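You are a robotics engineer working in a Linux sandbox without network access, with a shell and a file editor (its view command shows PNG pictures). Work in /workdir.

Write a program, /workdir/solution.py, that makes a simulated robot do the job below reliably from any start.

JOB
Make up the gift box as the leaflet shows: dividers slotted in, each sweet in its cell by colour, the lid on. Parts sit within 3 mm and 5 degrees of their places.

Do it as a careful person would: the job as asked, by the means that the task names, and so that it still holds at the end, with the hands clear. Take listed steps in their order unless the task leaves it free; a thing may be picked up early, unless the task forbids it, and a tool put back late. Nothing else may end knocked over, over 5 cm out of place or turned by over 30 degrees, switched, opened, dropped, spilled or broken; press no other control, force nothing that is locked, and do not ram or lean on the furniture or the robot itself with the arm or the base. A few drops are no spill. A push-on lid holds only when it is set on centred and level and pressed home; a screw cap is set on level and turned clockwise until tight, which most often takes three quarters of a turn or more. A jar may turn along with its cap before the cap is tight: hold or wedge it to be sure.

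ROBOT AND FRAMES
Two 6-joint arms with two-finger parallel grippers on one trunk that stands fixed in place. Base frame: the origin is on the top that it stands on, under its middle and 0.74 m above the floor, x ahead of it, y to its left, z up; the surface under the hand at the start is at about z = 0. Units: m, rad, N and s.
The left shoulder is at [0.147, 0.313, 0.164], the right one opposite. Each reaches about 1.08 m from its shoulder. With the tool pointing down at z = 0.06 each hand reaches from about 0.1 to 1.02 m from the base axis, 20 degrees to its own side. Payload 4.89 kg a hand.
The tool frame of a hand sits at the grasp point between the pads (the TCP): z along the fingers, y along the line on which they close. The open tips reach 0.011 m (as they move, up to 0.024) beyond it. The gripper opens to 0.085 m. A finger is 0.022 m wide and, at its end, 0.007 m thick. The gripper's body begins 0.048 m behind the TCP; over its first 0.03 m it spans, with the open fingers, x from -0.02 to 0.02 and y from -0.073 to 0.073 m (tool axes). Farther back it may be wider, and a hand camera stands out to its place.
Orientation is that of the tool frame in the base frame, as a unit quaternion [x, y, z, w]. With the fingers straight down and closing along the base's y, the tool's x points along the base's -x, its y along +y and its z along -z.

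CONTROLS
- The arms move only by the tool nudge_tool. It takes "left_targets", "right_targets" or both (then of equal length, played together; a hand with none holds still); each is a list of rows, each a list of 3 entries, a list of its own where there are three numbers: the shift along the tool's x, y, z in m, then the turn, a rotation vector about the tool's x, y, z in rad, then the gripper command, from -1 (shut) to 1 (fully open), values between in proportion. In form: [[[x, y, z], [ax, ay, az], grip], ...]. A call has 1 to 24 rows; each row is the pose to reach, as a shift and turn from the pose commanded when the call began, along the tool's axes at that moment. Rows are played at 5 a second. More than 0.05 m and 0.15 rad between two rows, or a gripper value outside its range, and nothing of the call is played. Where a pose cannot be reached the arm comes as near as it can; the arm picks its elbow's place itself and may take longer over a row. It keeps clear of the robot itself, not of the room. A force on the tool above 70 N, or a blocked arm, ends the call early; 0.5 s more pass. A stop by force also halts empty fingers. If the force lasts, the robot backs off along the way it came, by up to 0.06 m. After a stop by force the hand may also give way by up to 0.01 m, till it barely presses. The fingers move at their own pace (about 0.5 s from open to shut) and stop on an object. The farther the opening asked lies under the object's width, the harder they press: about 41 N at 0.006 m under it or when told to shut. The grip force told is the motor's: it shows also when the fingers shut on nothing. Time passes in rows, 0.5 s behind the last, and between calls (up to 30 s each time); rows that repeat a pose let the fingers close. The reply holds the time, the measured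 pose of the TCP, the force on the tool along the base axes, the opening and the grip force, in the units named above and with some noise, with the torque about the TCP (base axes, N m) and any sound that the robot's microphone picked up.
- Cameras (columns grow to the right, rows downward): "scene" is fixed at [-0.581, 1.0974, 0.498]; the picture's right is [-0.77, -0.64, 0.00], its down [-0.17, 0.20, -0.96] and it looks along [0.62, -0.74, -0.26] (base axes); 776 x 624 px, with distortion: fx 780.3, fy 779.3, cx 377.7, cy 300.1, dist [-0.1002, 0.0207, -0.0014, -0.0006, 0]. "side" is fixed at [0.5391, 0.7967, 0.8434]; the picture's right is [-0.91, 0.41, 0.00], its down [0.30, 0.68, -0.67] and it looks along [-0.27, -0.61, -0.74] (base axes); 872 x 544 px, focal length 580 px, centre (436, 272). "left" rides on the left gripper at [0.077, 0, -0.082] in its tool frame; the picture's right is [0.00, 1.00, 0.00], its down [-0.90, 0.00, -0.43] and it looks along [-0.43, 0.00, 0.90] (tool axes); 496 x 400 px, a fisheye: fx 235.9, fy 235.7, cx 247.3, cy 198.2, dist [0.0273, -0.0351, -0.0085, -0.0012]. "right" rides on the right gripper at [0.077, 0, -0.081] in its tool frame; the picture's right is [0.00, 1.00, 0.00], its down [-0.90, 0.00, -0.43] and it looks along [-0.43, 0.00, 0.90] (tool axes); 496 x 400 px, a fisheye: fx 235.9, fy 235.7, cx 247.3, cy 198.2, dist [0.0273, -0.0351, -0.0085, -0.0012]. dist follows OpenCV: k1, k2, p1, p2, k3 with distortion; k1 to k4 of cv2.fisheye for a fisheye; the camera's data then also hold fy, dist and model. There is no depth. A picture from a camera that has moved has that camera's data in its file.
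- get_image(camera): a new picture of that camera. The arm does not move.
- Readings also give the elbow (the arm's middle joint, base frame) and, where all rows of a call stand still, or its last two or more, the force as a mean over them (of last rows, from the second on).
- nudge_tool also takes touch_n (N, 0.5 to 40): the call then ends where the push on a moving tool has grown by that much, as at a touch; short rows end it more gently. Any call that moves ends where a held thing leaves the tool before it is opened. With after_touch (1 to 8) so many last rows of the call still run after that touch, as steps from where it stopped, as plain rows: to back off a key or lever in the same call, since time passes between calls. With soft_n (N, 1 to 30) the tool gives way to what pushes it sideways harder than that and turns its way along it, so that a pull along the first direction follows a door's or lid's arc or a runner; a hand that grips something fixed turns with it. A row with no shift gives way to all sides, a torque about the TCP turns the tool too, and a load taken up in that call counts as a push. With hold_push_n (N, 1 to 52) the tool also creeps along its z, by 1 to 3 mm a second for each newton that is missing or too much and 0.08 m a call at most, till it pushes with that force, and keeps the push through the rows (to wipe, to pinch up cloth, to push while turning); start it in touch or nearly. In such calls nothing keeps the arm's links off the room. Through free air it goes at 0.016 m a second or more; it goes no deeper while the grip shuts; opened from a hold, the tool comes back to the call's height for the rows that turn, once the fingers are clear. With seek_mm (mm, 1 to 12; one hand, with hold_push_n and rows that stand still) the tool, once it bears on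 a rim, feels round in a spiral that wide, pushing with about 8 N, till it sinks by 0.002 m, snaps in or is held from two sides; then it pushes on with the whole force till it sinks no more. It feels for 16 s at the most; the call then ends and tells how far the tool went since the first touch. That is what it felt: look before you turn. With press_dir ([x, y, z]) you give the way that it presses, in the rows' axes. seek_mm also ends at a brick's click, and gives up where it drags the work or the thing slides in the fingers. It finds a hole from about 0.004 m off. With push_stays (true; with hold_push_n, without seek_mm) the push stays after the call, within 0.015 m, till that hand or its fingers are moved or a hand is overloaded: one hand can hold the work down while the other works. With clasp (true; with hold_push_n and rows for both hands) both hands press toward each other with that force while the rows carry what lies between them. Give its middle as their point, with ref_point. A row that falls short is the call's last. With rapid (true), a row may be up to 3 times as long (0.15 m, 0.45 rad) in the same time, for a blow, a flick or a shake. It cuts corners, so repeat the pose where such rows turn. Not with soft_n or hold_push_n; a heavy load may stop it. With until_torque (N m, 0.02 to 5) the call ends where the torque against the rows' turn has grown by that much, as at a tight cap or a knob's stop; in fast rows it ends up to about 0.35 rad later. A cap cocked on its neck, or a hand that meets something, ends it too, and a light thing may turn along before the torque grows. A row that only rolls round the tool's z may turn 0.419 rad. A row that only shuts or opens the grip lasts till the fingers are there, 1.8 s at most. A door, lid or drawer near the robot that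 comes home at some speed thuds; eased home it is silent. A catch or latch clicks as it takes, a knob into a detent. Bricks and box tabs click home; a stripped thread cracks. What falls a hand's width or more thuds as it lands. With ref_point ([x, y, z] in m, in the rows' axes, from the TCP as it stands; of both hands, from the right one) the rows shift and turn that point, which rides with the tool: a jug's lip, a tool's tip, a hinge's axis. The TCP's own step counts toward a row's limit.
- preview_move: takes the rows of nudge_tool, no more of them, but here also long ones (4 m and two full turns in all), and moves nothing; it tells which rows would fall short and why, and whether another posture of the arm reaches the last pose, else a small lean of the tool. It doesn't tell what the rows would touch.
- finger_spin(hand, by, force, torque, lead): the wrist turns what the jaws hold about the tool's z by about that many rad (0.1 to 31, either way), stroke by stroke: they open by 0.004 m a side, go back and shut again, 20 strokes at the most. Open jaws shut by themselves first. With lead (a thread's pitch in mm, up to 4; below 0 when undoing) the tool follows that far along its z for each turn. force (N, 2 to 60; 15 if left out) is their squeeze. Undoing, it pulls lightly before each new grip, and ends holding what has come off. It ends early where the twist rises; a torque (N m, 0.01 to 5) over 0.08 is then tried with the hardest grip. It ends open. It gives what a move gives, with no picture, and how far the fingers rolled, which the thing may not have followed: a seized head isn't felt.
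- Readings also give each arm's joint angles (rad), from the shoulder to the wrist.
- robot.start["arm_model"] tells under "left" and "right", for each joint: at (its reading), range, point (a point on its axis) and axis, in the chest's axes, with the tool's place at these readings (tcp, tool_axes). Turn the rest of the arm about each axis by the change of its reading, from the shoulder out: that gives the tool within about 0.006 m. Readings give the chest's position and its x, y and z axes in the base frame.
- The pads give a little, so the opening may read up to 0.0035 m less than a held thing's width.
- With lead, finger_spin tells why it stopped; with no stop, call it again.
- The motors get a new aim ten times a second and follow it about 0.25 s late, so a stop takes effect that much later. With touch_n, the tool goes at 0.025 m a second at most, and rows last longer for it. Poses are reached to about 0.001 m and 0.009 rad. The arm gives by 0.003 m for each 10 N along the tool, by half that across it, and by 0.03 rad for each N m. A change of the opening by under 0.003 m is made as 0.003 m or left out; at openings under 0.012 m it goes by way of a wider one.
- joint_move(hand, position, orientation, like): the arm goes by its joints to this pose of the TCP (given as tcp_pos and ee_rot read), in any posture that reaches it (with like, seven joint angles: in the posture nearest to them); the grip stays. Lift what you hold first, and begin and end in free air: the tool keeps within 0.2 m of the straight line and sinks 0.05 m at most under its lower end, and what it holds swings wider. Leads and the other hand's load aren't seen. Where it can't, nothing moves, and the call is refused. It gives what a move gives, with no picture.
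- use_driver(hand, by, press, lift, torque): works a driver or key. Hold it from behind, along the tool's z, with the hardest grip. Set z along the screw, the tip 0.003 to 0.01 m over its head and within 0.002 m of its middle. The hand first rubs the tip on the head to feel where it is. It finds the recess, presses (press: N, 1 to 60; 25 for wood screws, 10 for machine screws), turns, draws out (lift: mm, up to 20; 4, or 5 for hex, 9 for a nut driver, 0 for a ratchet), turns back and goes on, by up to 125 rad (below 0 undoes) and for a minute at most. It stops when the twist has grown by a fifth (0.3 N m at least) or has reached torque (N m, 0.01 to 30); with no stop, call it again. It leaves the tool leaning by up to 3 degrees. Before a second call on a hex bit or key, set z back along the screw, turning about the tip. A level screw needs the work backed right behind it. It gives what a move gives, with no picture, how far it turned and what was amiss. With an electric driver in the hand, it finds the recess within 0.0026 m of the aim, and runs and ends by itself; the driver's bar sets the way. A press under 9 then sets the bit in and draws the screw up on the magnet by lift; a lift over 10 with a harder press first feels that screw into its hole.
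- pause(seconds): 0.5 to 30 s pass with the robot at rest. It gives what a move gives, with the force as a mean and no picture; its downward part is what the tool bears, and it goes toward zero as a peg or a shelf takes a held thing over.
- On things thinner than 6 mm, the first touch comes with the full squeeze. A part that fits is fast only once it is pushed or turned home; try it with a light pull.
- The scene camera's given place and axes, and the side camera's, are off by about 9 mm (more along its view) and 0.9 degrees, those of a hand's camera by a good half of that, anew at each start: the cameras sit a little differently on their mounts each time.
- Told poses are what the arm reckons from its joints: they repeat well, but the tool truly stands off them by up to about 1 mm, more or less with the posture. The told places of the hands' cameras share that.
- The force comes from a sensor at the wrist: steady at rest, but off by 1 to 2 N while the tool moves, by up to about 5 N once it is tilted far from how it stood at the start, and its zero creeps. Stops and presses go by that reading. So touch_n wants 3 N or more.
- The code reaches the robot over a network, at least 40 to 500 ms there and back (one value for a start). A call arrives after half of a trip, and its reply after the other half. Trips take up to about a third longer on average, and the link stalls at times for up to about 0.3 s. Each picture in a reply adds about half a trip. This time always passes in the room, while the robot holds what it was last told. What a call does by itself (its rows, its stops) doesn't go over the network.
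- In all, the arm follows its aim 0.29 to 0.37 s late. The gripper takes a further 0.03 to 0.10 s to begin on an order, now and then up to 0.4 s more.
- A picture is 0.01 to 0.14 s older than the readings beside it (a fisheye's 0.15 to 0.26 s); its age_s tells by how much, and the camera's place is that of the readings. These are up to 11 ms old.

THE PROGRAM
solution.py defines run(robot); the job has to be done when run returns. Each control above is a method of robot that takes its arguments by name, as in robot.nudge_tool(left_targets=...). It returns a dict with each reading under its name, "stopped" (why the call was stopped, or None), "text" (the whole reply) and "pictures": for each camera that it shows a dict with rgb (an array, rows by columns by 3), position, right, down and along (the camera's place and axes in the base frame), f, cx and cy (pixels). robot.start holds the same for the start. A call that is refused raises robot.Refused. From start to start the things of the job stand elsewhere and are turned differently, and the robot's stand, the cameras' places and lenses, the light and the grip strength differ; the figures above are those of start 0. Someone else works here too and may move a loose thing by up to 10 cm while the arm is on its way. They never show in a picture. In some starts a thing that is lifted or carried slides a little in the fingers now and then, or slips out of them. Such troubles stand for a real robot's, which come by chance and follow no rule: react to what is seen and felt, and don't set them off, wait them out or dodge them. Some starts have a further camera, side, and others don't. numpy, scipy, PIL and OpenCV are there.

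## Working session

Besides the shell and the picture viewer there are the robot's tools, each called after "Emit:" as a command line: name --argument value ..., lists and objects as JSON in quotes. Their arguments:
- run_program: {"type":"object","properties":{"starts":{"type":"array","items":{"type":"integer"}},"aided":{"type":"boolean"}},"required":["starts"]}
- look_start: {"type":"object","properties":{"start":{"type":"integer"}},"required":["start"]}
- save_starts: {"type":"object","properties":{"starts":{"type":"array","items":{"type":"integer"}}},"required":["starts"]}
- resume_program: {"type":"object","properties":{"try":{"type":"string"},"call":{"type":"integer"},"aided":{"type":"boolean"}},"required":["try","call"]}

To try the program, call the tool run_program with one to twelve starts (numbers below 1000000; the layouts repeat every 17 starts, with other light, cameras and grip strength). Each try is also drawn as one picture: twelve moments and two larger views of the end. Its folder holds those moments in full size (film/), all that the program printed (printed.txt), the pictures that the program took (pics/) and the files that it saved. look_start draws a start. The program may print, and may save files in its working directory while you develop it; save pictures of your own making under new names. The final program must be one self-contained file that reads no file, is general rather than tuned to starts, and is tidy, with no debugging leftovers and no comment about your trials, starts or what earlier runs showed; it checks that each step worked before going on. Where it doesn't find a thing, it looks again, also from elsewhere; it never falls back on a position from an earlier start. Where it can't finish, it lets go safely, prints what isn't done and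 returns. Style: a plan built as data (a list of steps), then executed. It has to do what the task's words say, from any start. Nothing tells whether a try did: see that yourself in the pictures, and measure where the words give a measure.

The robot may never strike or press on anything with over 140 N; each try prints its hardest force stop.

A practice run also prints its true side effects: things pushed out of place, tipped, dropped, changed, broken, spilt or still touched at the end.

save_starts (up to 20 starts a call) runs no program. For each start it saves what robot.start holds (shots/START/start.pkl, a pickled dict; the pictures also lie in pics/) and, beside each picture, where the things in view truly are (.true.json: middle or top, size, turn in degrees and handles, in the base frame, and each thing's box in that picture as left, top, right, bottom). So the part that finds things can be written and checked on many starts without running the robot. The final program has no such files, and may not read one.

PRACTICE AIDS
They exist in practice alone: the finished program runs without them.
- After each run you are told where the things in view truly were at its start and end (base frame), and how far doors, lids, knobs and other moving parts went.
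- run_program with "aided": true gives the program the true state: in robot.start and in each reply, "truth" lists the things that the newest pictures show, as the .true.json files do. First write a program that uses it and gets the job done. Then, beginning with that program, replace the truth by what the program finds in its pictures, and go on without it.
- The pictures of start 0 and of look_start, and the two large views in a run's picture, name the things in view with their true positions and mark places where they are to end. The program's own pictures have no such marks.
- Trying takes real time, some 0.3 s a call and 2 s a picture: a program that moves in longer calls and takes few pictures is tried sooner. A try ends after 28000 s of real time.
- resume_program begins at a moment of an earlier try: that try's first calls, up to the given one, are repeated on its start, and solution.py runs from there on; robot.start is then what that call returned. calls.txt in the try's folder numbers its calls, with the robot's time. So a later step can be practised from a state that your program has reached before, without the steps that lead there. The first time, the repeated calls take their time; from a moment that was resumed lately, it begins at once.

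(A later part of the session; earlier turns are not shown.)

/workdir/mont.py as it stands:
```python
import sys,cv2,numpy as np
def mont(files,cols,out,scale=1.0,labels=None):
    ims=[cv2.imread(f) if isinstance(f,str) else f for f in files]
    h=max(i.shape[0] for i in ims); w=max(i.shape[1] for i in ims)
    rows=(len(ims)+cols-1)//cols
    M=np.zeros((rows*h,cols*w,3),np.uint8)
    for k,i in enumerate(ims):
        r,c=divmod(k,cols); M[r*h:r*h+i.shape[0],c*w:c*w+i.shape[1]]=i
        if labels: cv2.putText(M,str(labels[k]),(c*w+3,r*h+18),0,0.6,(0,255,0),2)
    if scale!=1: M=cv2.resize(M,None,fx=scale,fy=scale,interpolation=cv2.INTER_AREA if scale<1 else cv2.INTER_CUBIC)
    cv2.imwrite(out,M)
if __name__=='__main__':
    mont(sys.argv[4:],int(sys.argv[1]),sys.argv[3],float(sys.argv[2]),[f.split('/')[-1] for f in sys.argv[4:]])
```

View /workdir/v/r.png

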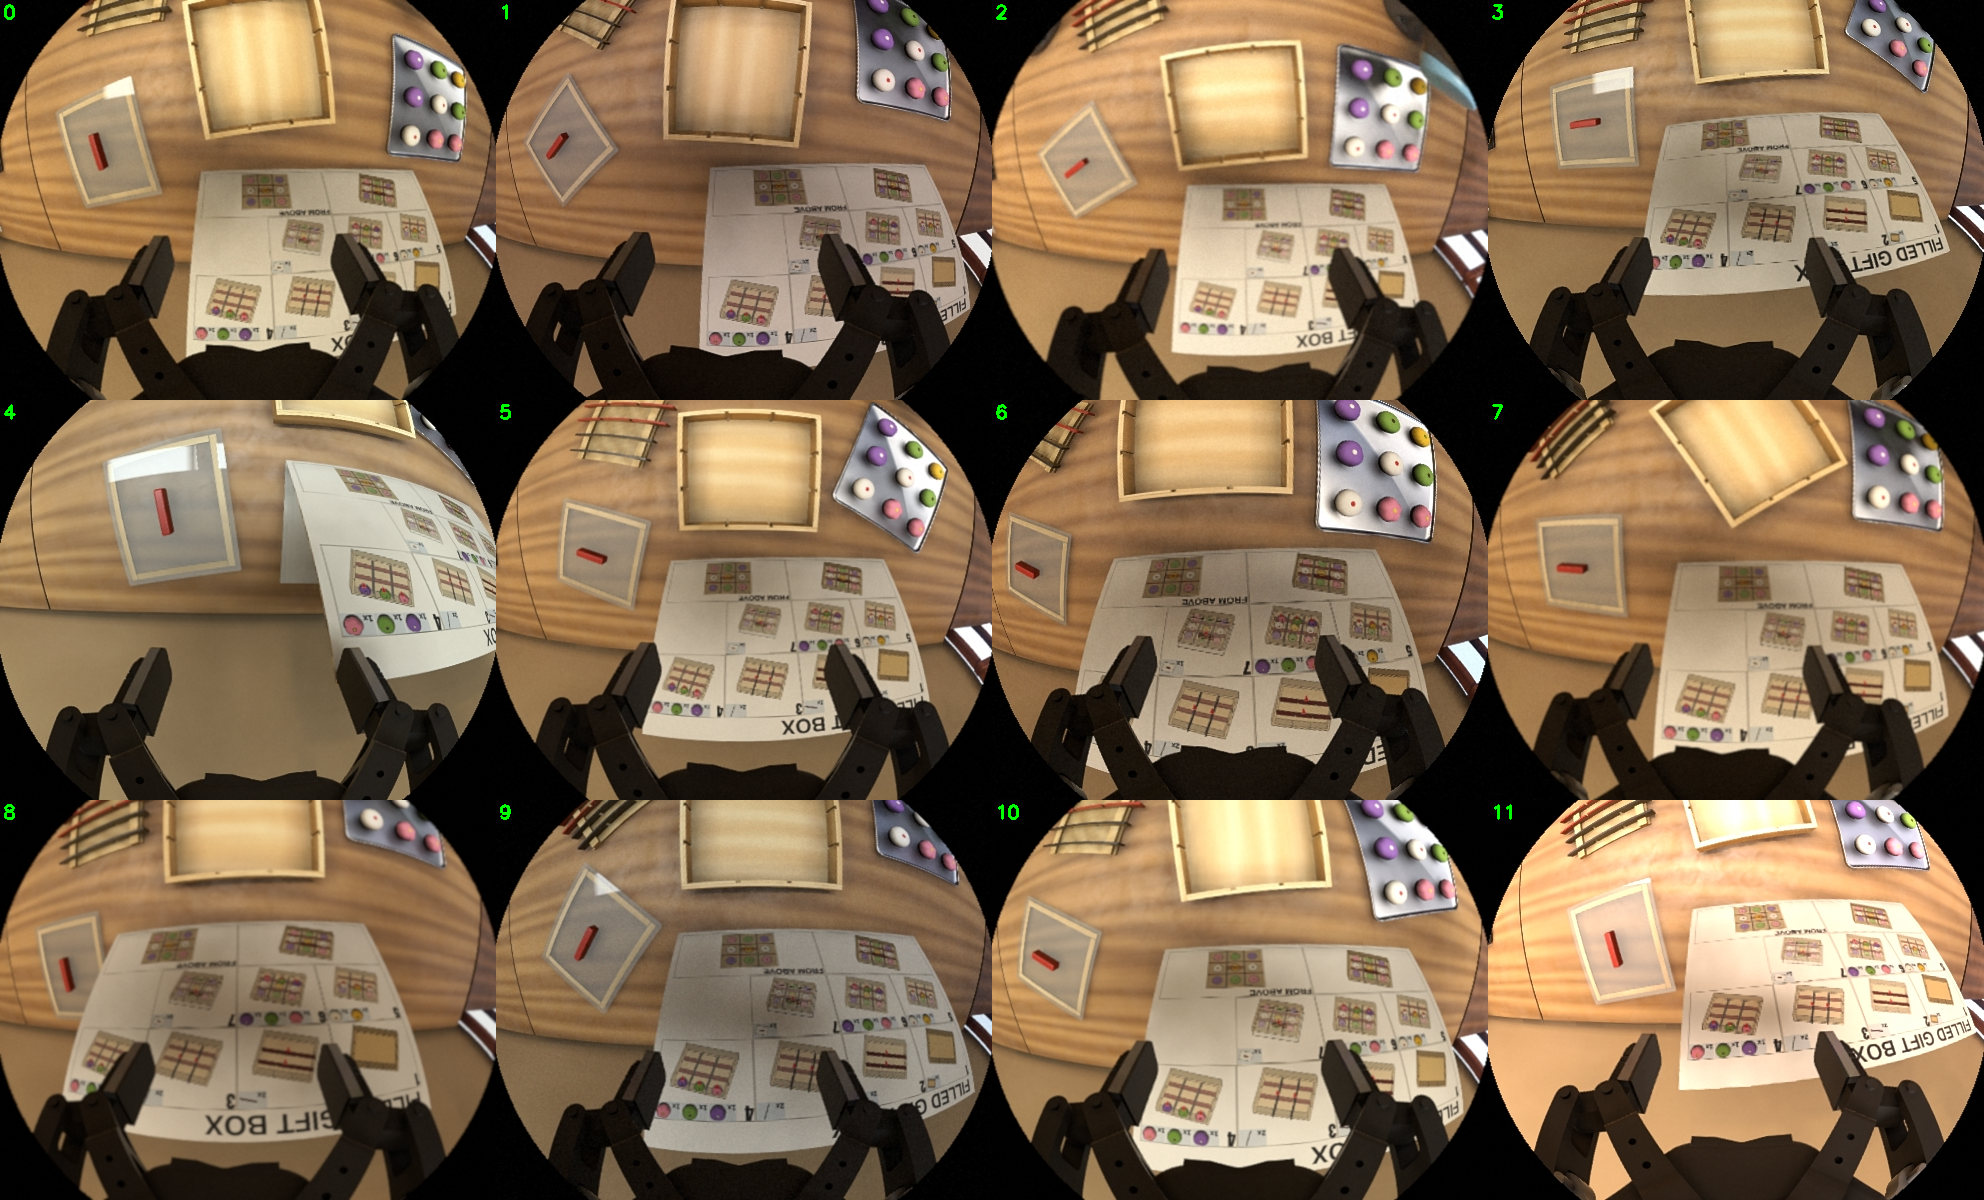

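View /workdir/v/s.png

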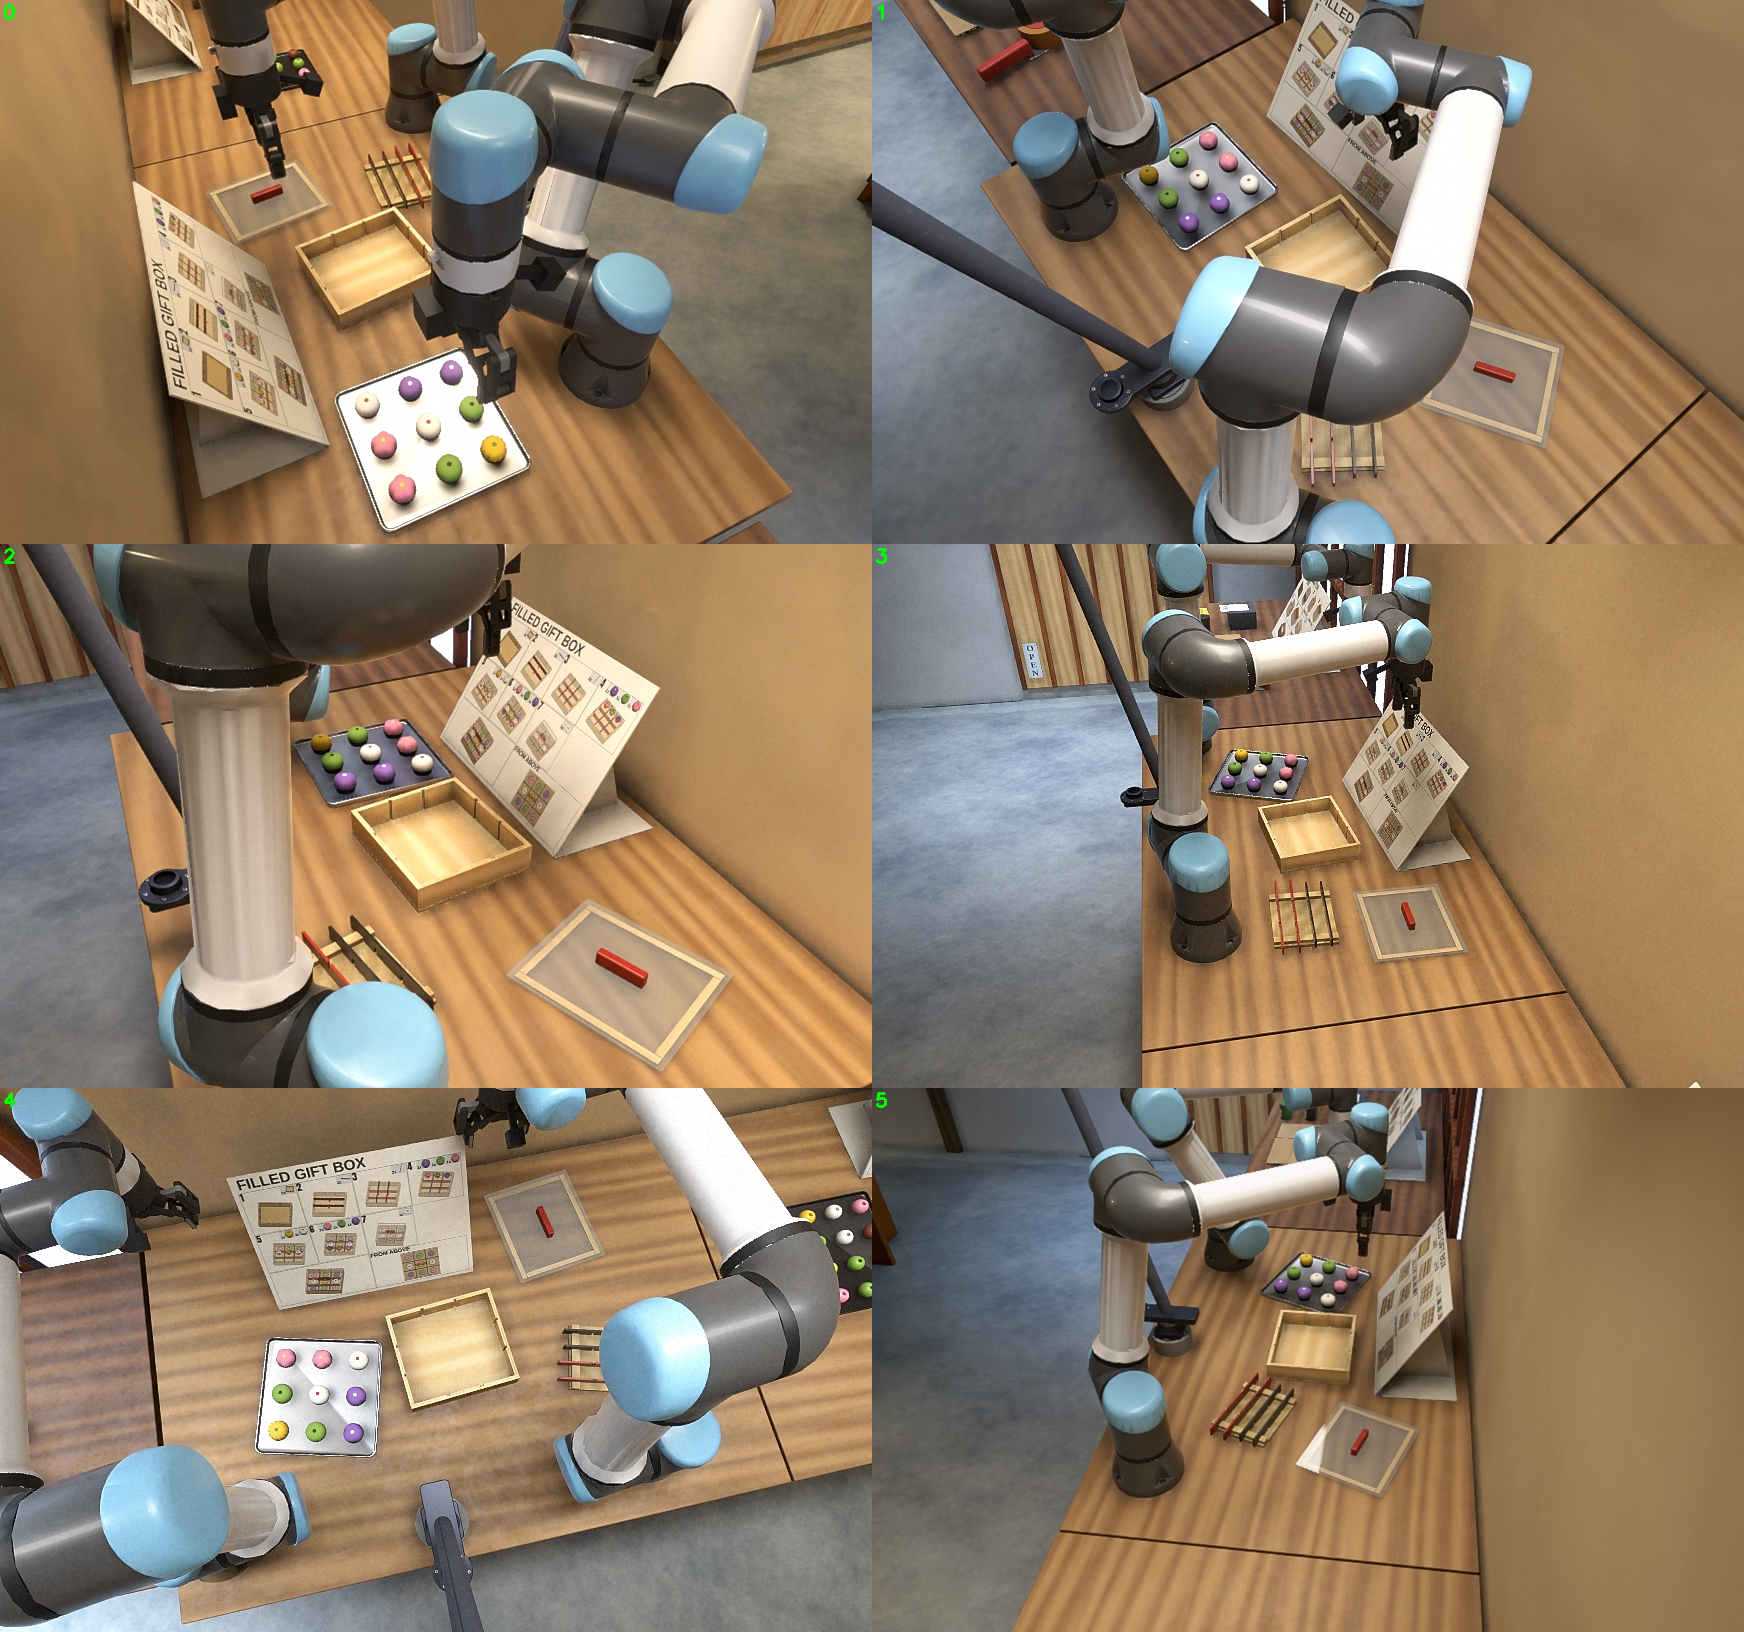

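```bash
cd /workdir; cat > base.py <<'E'
import numpy as np, cv2, pickle, time
from scipy.spatial.transform import Rotation as Rot, Slerp

def down(yaw=0.0, pitch=0.0):
    R0 = np.array([[-1,0,0],[0,1,0],[0,0,-1.]])
    return Rot.from_euler('z', yaw).as_matrix() @ Rot.from_euler('y', -pitch).as_matrix() @ R0

class Arm:
    def __init__(s, robot, hand):
        s.robot, s.hand = robot, hand
        s.grip = 1.0
        s.take(robot.start)
    def take(s, r):
        s.r = r
        s.p = np.array(r[s.hand+'_tcp_pos']); s.R = Rot.from_quat(r[s.hand+'_ee_rot']).as_matrix()
    def move(s, p, R, grip=None, step=0.04, **kw):
        if grip is not None: s.grip = grip
        while True:
            d = s.R.T @ (np.array(p)-s.p); rv = Rot.from_matrix(s.R.T @ R).as_rotvec()
            n = max(1, int(np.ceil(max(np.linalg.norm(d)/step, np.linalg.norm(rv)/0.14))))
            rows = [[list(d*k/n), list(rv*k/n), s.grip] for k in range(1, min(n,23)+1)]
            rows.append(rows[-1])
            r = s.robot.nudge_tool(**{s.hand+'_targets': rows}, **kw)
            s.take(r)
            if n <= 23 or r['stopped']: return r
    def snap(s, name):
        r = s.robot.get_image(camera=s.hand)
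        pickle.dump(r, open(name+'.pkl','wb'))
        return r
E
cat base.py > solution.py; cat >> solution.py <<'E'

def run(robot):
    T = {}
    for t in robot.start['truth']: T.setdefault(t['name'], []).append(t)
    print(robot.start['truth'])
    R = Arm(robot,'right'); L = Arm(robot,'left')
    r = L.move([0.35,0.6,0.32], down())
    print(r['text']); print(list(r.keys()), list(r['pictures']))
    lf = np.array(T['gift box leaflet'][0]['centre'])
    k=0
    for dy,z,x in [(0,0.20,0.36),(-0.11,0.12,0.47),(0.11,0.12,0.47),(0.11,0.2,0.52),(0,0.2,0.52),(-0.11,0.2,0.52)]:
        r = R.move([x,lf[1]+dy,z], down(0,0.55)); print(r['stopped'], R.p)
        r = R.snap(f'leaf{k}'); k+=1
    print(r['text'])
    R.move([0.35,0.1,0.25], down())
    b = T['wooden gift box'][0]; c = np.array(b['centre']); yw=np.radians(b['yaw'])
    R.move([c[0],c[1],0.16], down(yw,-0.2)); R.snap('box0')
    R.move([c[0],c[1],0.08], down(yw,0)); R.snap('box1')
    R.move([c[0],c[1],0.08], down(yw+np.pi/2,0)); R.snap('box2')
    R.move([c[0],c[1],0.2], down())
    d = np.mean([t['centre'] for t in T['long divider']+T['short divider']],0); yw=np.radians(T['long divider'][0]['yaw']+90)
    R.move([d[0]+0.03,d[1],0.16], down(yw)); R.snap('div0')
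    R.move([d[0],d[1],0.07], down(yw)); R.snap('div1')
    R.move([d[0],d[1],0.07], down(yw+np.pi/2)); R.snap('div2')
    R.move([d[0],d[1],0.2], down())
    l = T['clear lid'][0]; c = np.array(l['centre']); yw=np.radians(l['yaw'])
    R.move([c[0],c[1],0.16], down(yw)); R.snap('lid0')
    R.move([c[0]-0.03,c[1],0.06], down(yw)); R.snap('lid1')
    R.move([c[0],c[1],0.25], down())
    L.move([0.376,0.406,0.15], down()); L.snap('tray0')
    L.move([0.376,0.406,0.06], down()); L.snap('tray1')
    L.move([0.376,0.406,0.25], down())
E
```

```text
(no output)
```

Emit:
run_program --starts '[0]' --aided true

```text
start 0: the program ran to its end; ended at 51 s after 38 calls; force stops 0; side effects: none; picture: runs/002_start0/film.png
truly, at the start (base frame, m): wooden gift box middle [0.345, 0.048, 0.023], turned 8.0 degrees; long divider middle [0.138, -0.176, 0.02], turned -95.0 degrees; short divider middle [0.206, -0.181, 0.02], turned -95.0 degrees; long divider middle [0.172, -0.178, 0.02], turned -95.0 degrees; short divider middle [0.24, -0.184, 0.02], turned -95.0 degrees; pink mochi sweet middle [0.45, 0.407, 0.02], turned -90.0 degrees; green mochi sweet middle [0.376, 0.48, 0.02], turned -53.0 degrees; purple mochi sweet middle [0.303, 0.332, 0.02], turned -16.0 degrees; white mochi sweet middle [0.376, 0.406, 0.02], turned 21.0 degrees; yellow mochi sweet middle [0.302, 0.48, 0.02], turned 58.0 degrees; white mochi sweet middle [0.451, 0.333, 0.02], turned 95.0 degrees; purple mochi sweet middle [0.377, 0.332, 0.02], turned 132.0 degrees; green mochi sweet middle [0.302, 0.406, 0.02], turned 169.0 degrees; pink mochi sweet middle [0.45, 0.481, 0.02], turned -154.0 degrees; clear lid middle [0.48, -0.245, 0.016], turned 9.0 degrees; gift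 box leaflet middle [0.625, 0.159, 0.133], turned -89.0 degrees
truly, at the end (base frame, m): wooden gift box middle [0.345, 0.048, 0.023], turned 8.0 degrees; long divider middle [0.138, -0.176, 0.02], turned -95.0 degrees; short divider middle [0.206, -0.181, 0.02], turned -95.0 degrees; long divider middle [0.172, -0.178, 0.02], turned -95.0 degrees; short divider middle [0.24, -0.184, 0.02], turned -95.0 degrees; pink mochi sweet middle [0.45, 0.407, 0.02], turned -90.0 degrees; green mochi sweet middle [0.376, 0.48, 0.02], turned -53.0 degrees; purple mochi sweet middle [0.303, 0.332, 0.02], turned -16.0 degrees; white mochi sweet middle [0.376, 0.406, 0.02], turned 21.0 degrees; yellow mochi sweet middle [0.302, 0.48, 0.02], turned 58.0 degrees; white mochi sweet middle [0.451, 0.333, 0.02], turned 95.0 degrees; purple mochi sweet middle [0.377, 0.332, 0.02], turned 132.0 degrees; green mochi sweet middle [0.302, 0.406, 0.02], turned 169.0 degrees; pink mochi sweet middle [0.45, 0.481, 0.02], turned -154.0 degrees; clear lid middle [0.48, -0.245, 0.016], turned 9.0 degrees; sweets tray middle [0.376, 0.406, 0.006], turned -90.0 degrees
': 'white mochi sweet', 'centre': [0.376, 0.406, 0.02], 'size': [0.04, 0.04, 0.031], 'yaw': 21.0, 'tilt': 0, 'foot_top_z': [0.004, 0.035]}, {'name': 'yellow mochi sweet', 'centre': [0.302, 0.48, 0.02], 'size': [0.04, 0.04, 0.031], 'yaw': 58.0, 'tilt': 0, 'foot_top_z': [0.004, 0.035]}, {'name': 'white mochi sweet', 'centre': [0.451, 0.333, 0.02], 'size': [0.04, 0.04, 0.031], 'yaw': 95.0, 'tilt': 0, 'foot_top_z': [0.004, 0.035]}, {'name': 'purple mochi sweet', 'centre': [0.377, 0.332, 0.02], 'size': [0.04, 0.04, 0.031], 'yaw': 132.0, 'tilt': 0, 'foot_top_z': [0.004, 0.035]}, {'name': 'green mochi sweet', 'centre': [0.302, 0.406, 0.02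], 'size': [0.04, 0.04, 0.031], 'yaw': 169.0, 'tilt': 0, 'foot_top_z': [0.004, 0.035]}, {'name': 'pink mochi sweet', 'centre': [0.45, 0.481, 0.02], 'size': [0.04, 0.04, 0.031], 'yaw': -154.0, 'tilt': 0, 'foot_top_z': [0.004, 0.035]}, {'name': 'clear lid', 'centre': [0.48, -0.245, 0.016], 'size': [0.222, 0.198, 0.031], 'yaw': 9.0, 'tilt': 0, 'foot_top_z': [0.0, 0.031]}, {'name': 'gift box leaflet', 'centre': [0.625, 0.159, 0.133], 'size': [0.42, 0.193, 0.265], 'yaw': -89.0, 'tilt': 0, 'foot_top_z': [0.0, 0.265]}]
time_s: 1.5
left_tcp_pos: [0.3501, 0.6003, 0.3198]
left_ee_rot: [0.001, 1.0, 0.0, 0.0]
left_wrist_force: [-0.3, 0.0, 0.4]
left_torque: [0.01, -0.05, 0.0]
left_width: 0.0853
left_grip_force: 0.1
left_joint angles: [-0.958, -0.431, 0.0, 1.972, 1.541, 1.571, -0.962]
left_elbow: [-0.036, 0.2708, 0.55]
right_tcp_pos: [0.4737, 0.0292, 0.3076]
right_ee_rot: [0.0, 1.0, 0.0, 0.0]
right_wrist_force: [0.0, 0.1, 0.0]
right_torque: [-0.03, 0.0, 0.0]
right_width: 0.0853
right_grip_force: 0.0
right_joint angles: [0.606, 0.248, 0.0, 1.389, 1.639, 1.571, 0.606]
right_elbow: [0.142, -0.355, 0.5761]
left joints allow a turn about the tool's z of: [2.094, -4.014]
chest position: [-0.0001, 0.0001, 0.164]
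chest axes: [[1.0, 0.0, 0.0], [0.0, 1.0, 0.0], [0.0, 0.0, 1.0]]
['stopped', 'text', 'time_s', 'left_tcp_pos', 'left_ee_rot', 'left_wrist_force', 'left_torque', 'left_width', 'left_grip_force', 'left_joint angles', 'left_elbow', 'right_tcp_pos', 'right_ee_rot', 'right_wrist_force', 'right_torque', 'right_width', 'right_grip_force', 'right_joint angles', 'right_elbow', "left joints allow a turn about the tool's z of", 'chest position', 'chest axes', 'truth', 'pictures'] []
None [0.3598 0.1591 0.2002]
None [0.4702 0.049  0.1198]
None [0.4697 0.2691 0.1189]
None [0.5198 0.2686 0.2004]
None [0.5202 0.1592 0.1995]
None [0.52   0.0491 0.1999]
taken
```

```bash
cd /workdir; ls -R runs/002_start0 | head -80; cat runs/002_start0/calls.txt | head -20; python3 -c "
import pickle
r=pickle.load(open('runs/002_start0/leaf0.pkl','rb'))
print(r.keys()); print({k:v for k,v in r['pictures']['right'].items() if k!='rgb'})
print(r['truth'])
"
```

```text
runs/002_start0:
box0.pkl
box1.pkl
box2.pkl
calls.txt
div0.pkl
div1.pkl
div2.pkl
film
film.png
leaf0.pkl
leaf1.pkl
leaf2.pkl
leaf3.pkl
leaf4.pkl
leaf5.pkl
lid0.pkl
lid1.pkl
pics
printed.txt
solution.py
tray0.pkl
tray1.pkl

runs/002_start0/film:
00_0s.png
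01_6s.png
02_12s.png
03_12s.png
04_18s.png
05_23s.png
06_29s.png
07_35s.png
08_41s.png
09_41s.png
10_47s.png
11_51s.png

runs/002_start0/pics:
000_left.json
000_left.png
000_right.json
000_right.png
000_scene.json
000_scene.png
000_side.json
000_side.png
003_right.json
003_right.png
006_right.json
006_right.png
008_right.json
008_right.png
010_right.json
010_right.png
013_right.json
013_right.png
015_right.json
015_right.png
019_right.json
019_right.png
021_right.json
021_right.png
024_right.json
024_right.png
028_right.json
028_right.png
030_right.json
030_right.png
033_right.json
033_right.png
037_right.json
037_right.png
039_right.json
039_right.png
043_left.json
043_left.png
045_left.json
045_left.png
1 1.5 s nudge_tool
2 3.7 s nudge_tool
3 3.9 s get_image
4 6.0 s nudge_tool
5 6.1 s get_image
6 8.4 s nudge_tool
7 8.6 s get_image
8 10.2 s nudge_tool
9 10.4 s get_image
10 12.0 s nudge_tool
11 12.2 s get_image
12 13.8 s nudge_tool
13 14.0 s get_image
14 16.1 s nudge_tool
15 17.6 s nudge_tool
16 17.8 s get_image
17 19.3 s nudge_tool
18 19.4 s get_image
19 22.9 s nudge_tool
20 23.1 s get_image
dict_keys(['stopped', 'text', 'taken', 'truth', 'pictures'])
{'position': array([0.2525, 0.1591, 0.2281]), 'right': array([3.0e-04, 1.0e+00, 3.9e-03]), 'down': array([ 0.5426, -0.0033,  0.8401]), 'along': array([ 0.8401,  0.0019, -0.5426]), 'f': 235.9, 'cx': 247.3, 'cy': 198.2, 'fy': 235.7, 'dist': array([ 0.0273, -0.0351, -0.0085, -0.0012]), 'model': 'fisheye', 'age_s': 0.172}
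[{'name': 'wooden gift box', 'centre': [0.345, 0.048, 0.023], 'size': [0.222, 0.198, 0.046], 'yaw': 8.0, 'tilt': 0, 'foot_top_z': [0.0, 0.046]}, {'name': 'long divider', 'centre': [0.138, -0.176, 0.02], 'size': [0.212, 0.004, 0.024], 'yaw': -95.0, 'tilt': 0, 'foot_top_z': [0.008, 0.032]}, {'name': 'short divider', 'centre': [0.206, -0.181, 0.02], 'size': [0.188, 0.004, 0.024], 'yaw': -95.0, 'tilt': 180, 'foot_top_z': [0.008, 0.032]}, {'name': 'long divider', 'centre': [0.172, -0.178, 0.02], 'size': [0.212, 0.004, 0.024], 'yaw': -95.0, 'tilt': 0, 'foot_top_z': [0.008, 0.032]}, {'name': 'short divider', 'centre': [0.24, -0.184, 0.02], 'size': [0.188, 0.004, 0.024], 'yaw': -95.0, 'tilt': 180, 'foot_top_z': [0.008, 0.032]}, {'name': 'pink mochi sweet', 'centre': [0.45, 0.407, 0.02], 'size': [0.04, 0.04, 0.031], 'yaw': -90.0, 'tilt': 0, 'foot_top_z': [0.004, 0.035]}, {'name': 'green mochi sweet', 'centre': [0.376, 0.48, 0.02], 'size': [0.04, 0.04, 0.031], 'yaw': -53.0, 'tilt': 0, 'foot_top_z': [0.004, 0.035]}, {'name': 'purple mochi sweet', 'centre': [0.303, 0.332, 0.02], 'size': [0.04, 0.04, 0.031], 'yaw': -16.0, 'tilt': 0, 'foot_top_z': [0.004, 0.035]}, {'name': 'white mochi sweet', 'centre': [0.376, 0.406, 0.02], 'size': [0.04, 0.04, 0.031], 'yaw': 21.0, 'tilt': 0, 'foot_top_z': [0.004, 0.035]}, {'name': 'yellow mochi sweet', 'centre': [0.302, 0.48, 0.02], 'size': [0.04, 0.04, 0.031], 'yaw': 58.0, 'tilt': 0, 'foot_top_z': [0.004, 0.035]}, {'name': 'white mochi sweet', 'centre': [0.451, 0.333, 0.02], 'size': [0.04, 0.04, 0.031], 'yaw': 95.0, 'tilt': 0, 'foot_top_z': [0.004, 0.035]}, {'name': 'purple mochi sweet', 'centre': [0.377, 0.332, 0.02], 'size': [0.04, 0.04, 0.031], 'yaw': 132.0, 'tilt': 0, 'foot_top_z': [0.004, 0.035]}, {'name': 'green mochi sweet', 'centre': [0.302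, 0.406, 0.02], 'size': [0.04, 0.04, 0.031], 'yaw': 169.0, 'tilt': 0, 'foot_top_z': [0.004, 0.035]}, {'name': 'pink mochi sweet', 'centre': [0.45, 0.481, 0.02], 'size': [0.04, 0.04, 0.031], 'yaw': -154.0, 'tilt': 0, 'foot_top_z': [0.004, 0.035]}, {'name': 'clear lid', 'centre': [0.48, -0.245, 0.016], 'size': [0.222, 0.198, 0.031], 'yaw': 9.0, 'tilt': 0, 'foot_top_z': [0.0, 0.031]}, {'name': 'gift box leaflet', 'centre': [0.625, 0.159, 0.133], 'size': [0.42, 0.193, 0.265], 'yaw': -89.0, 'tilt': 0, 'foot_top_z': [0.0, 0.265]}]
```

```bash
cd /workdir; python3 -c "
from mont import *
import pickle
ims=[cv2.rotate(pickle.load(open(f'runs/002_start0/leaf{k}.pkl','rb'))['pictures']['right']['rgb'][...,::-1],cv2.ROTATE_180) for k in range(6)]
mont(ims,3,'v/a.png',1.3,list(range(6)))
"
```

```text
(no output)
```

View /workdir/v/a.png

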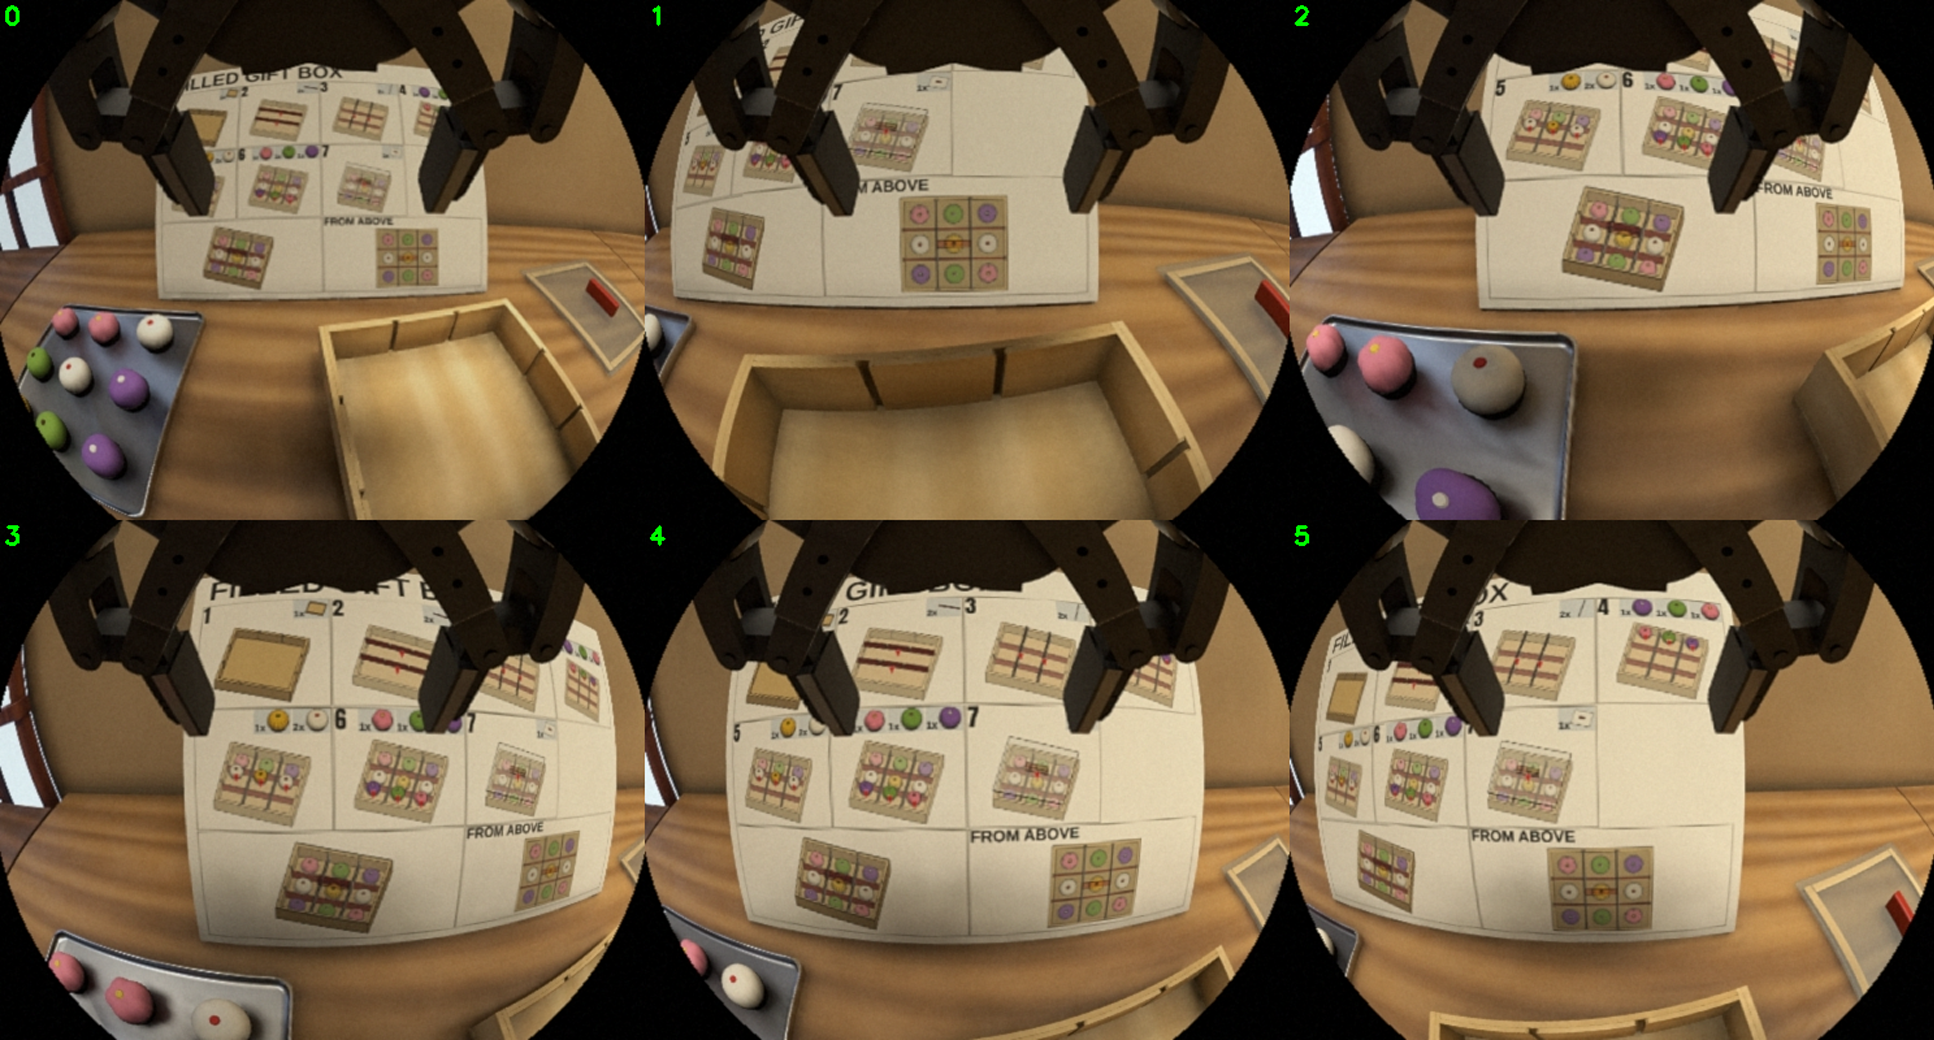

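View /workdir/runs/002_start0/film.png

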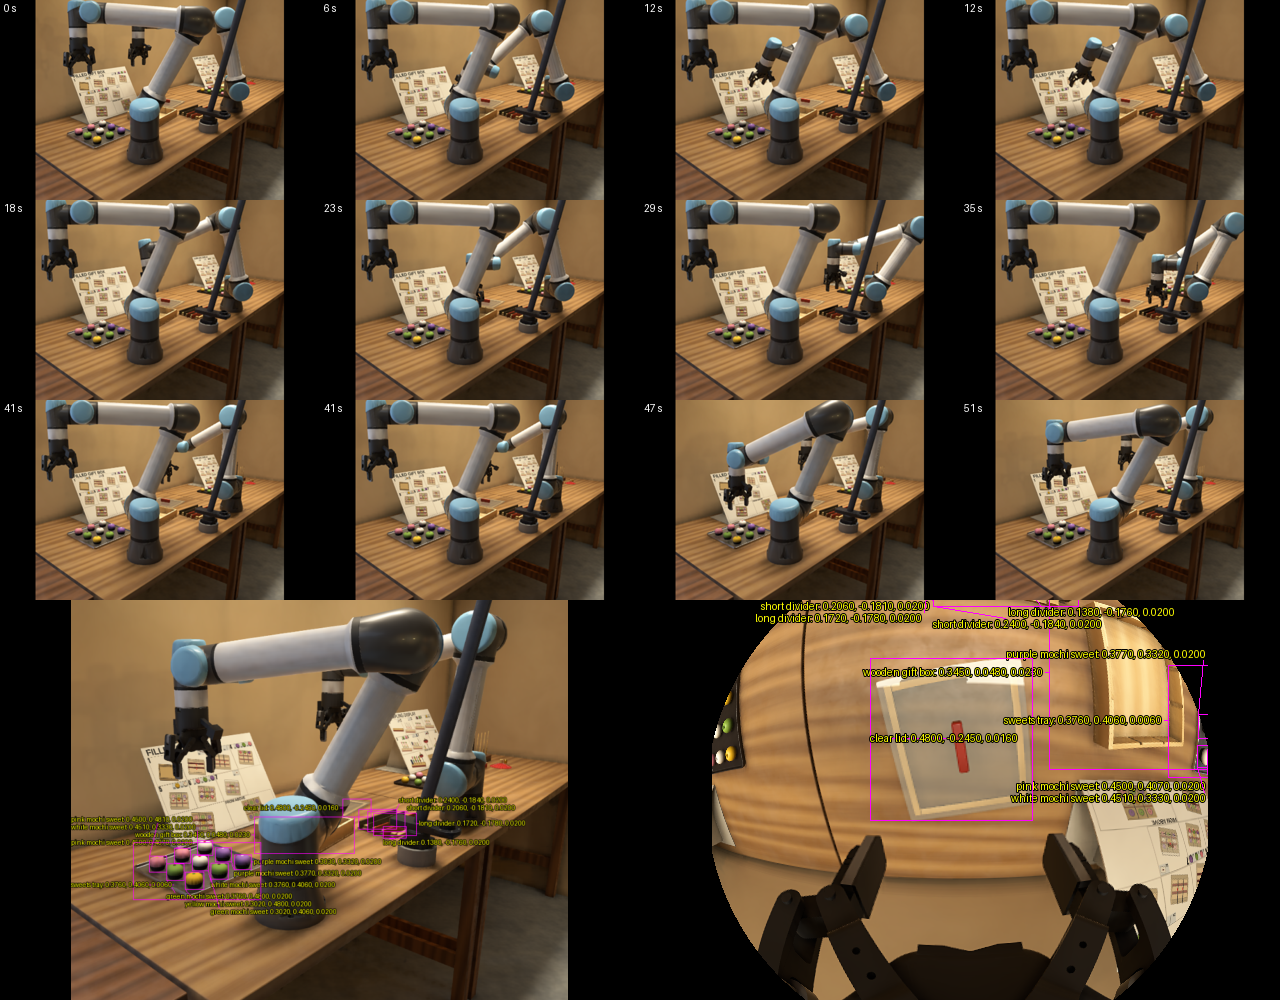

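```bash
cd /workdir; python3 -c "
from mont import *
import pickle
def g(n):
    p=pickle.load(open(f'runs/002_start0/{n}.pkl','rb'))['pictures']
    return list(p.values())[0]['rgb'][...,::-1]
n=['box0','box1','box2','div0','div1','div2']
mont([g(k) for k in n],3,'v/a.png',1.33,n)
n=['lid0','lid1','tray0','tray1']
mont([g(k) for k in n],2,'v/b.png',1.6,n)
"
```

```text
(no output)
```

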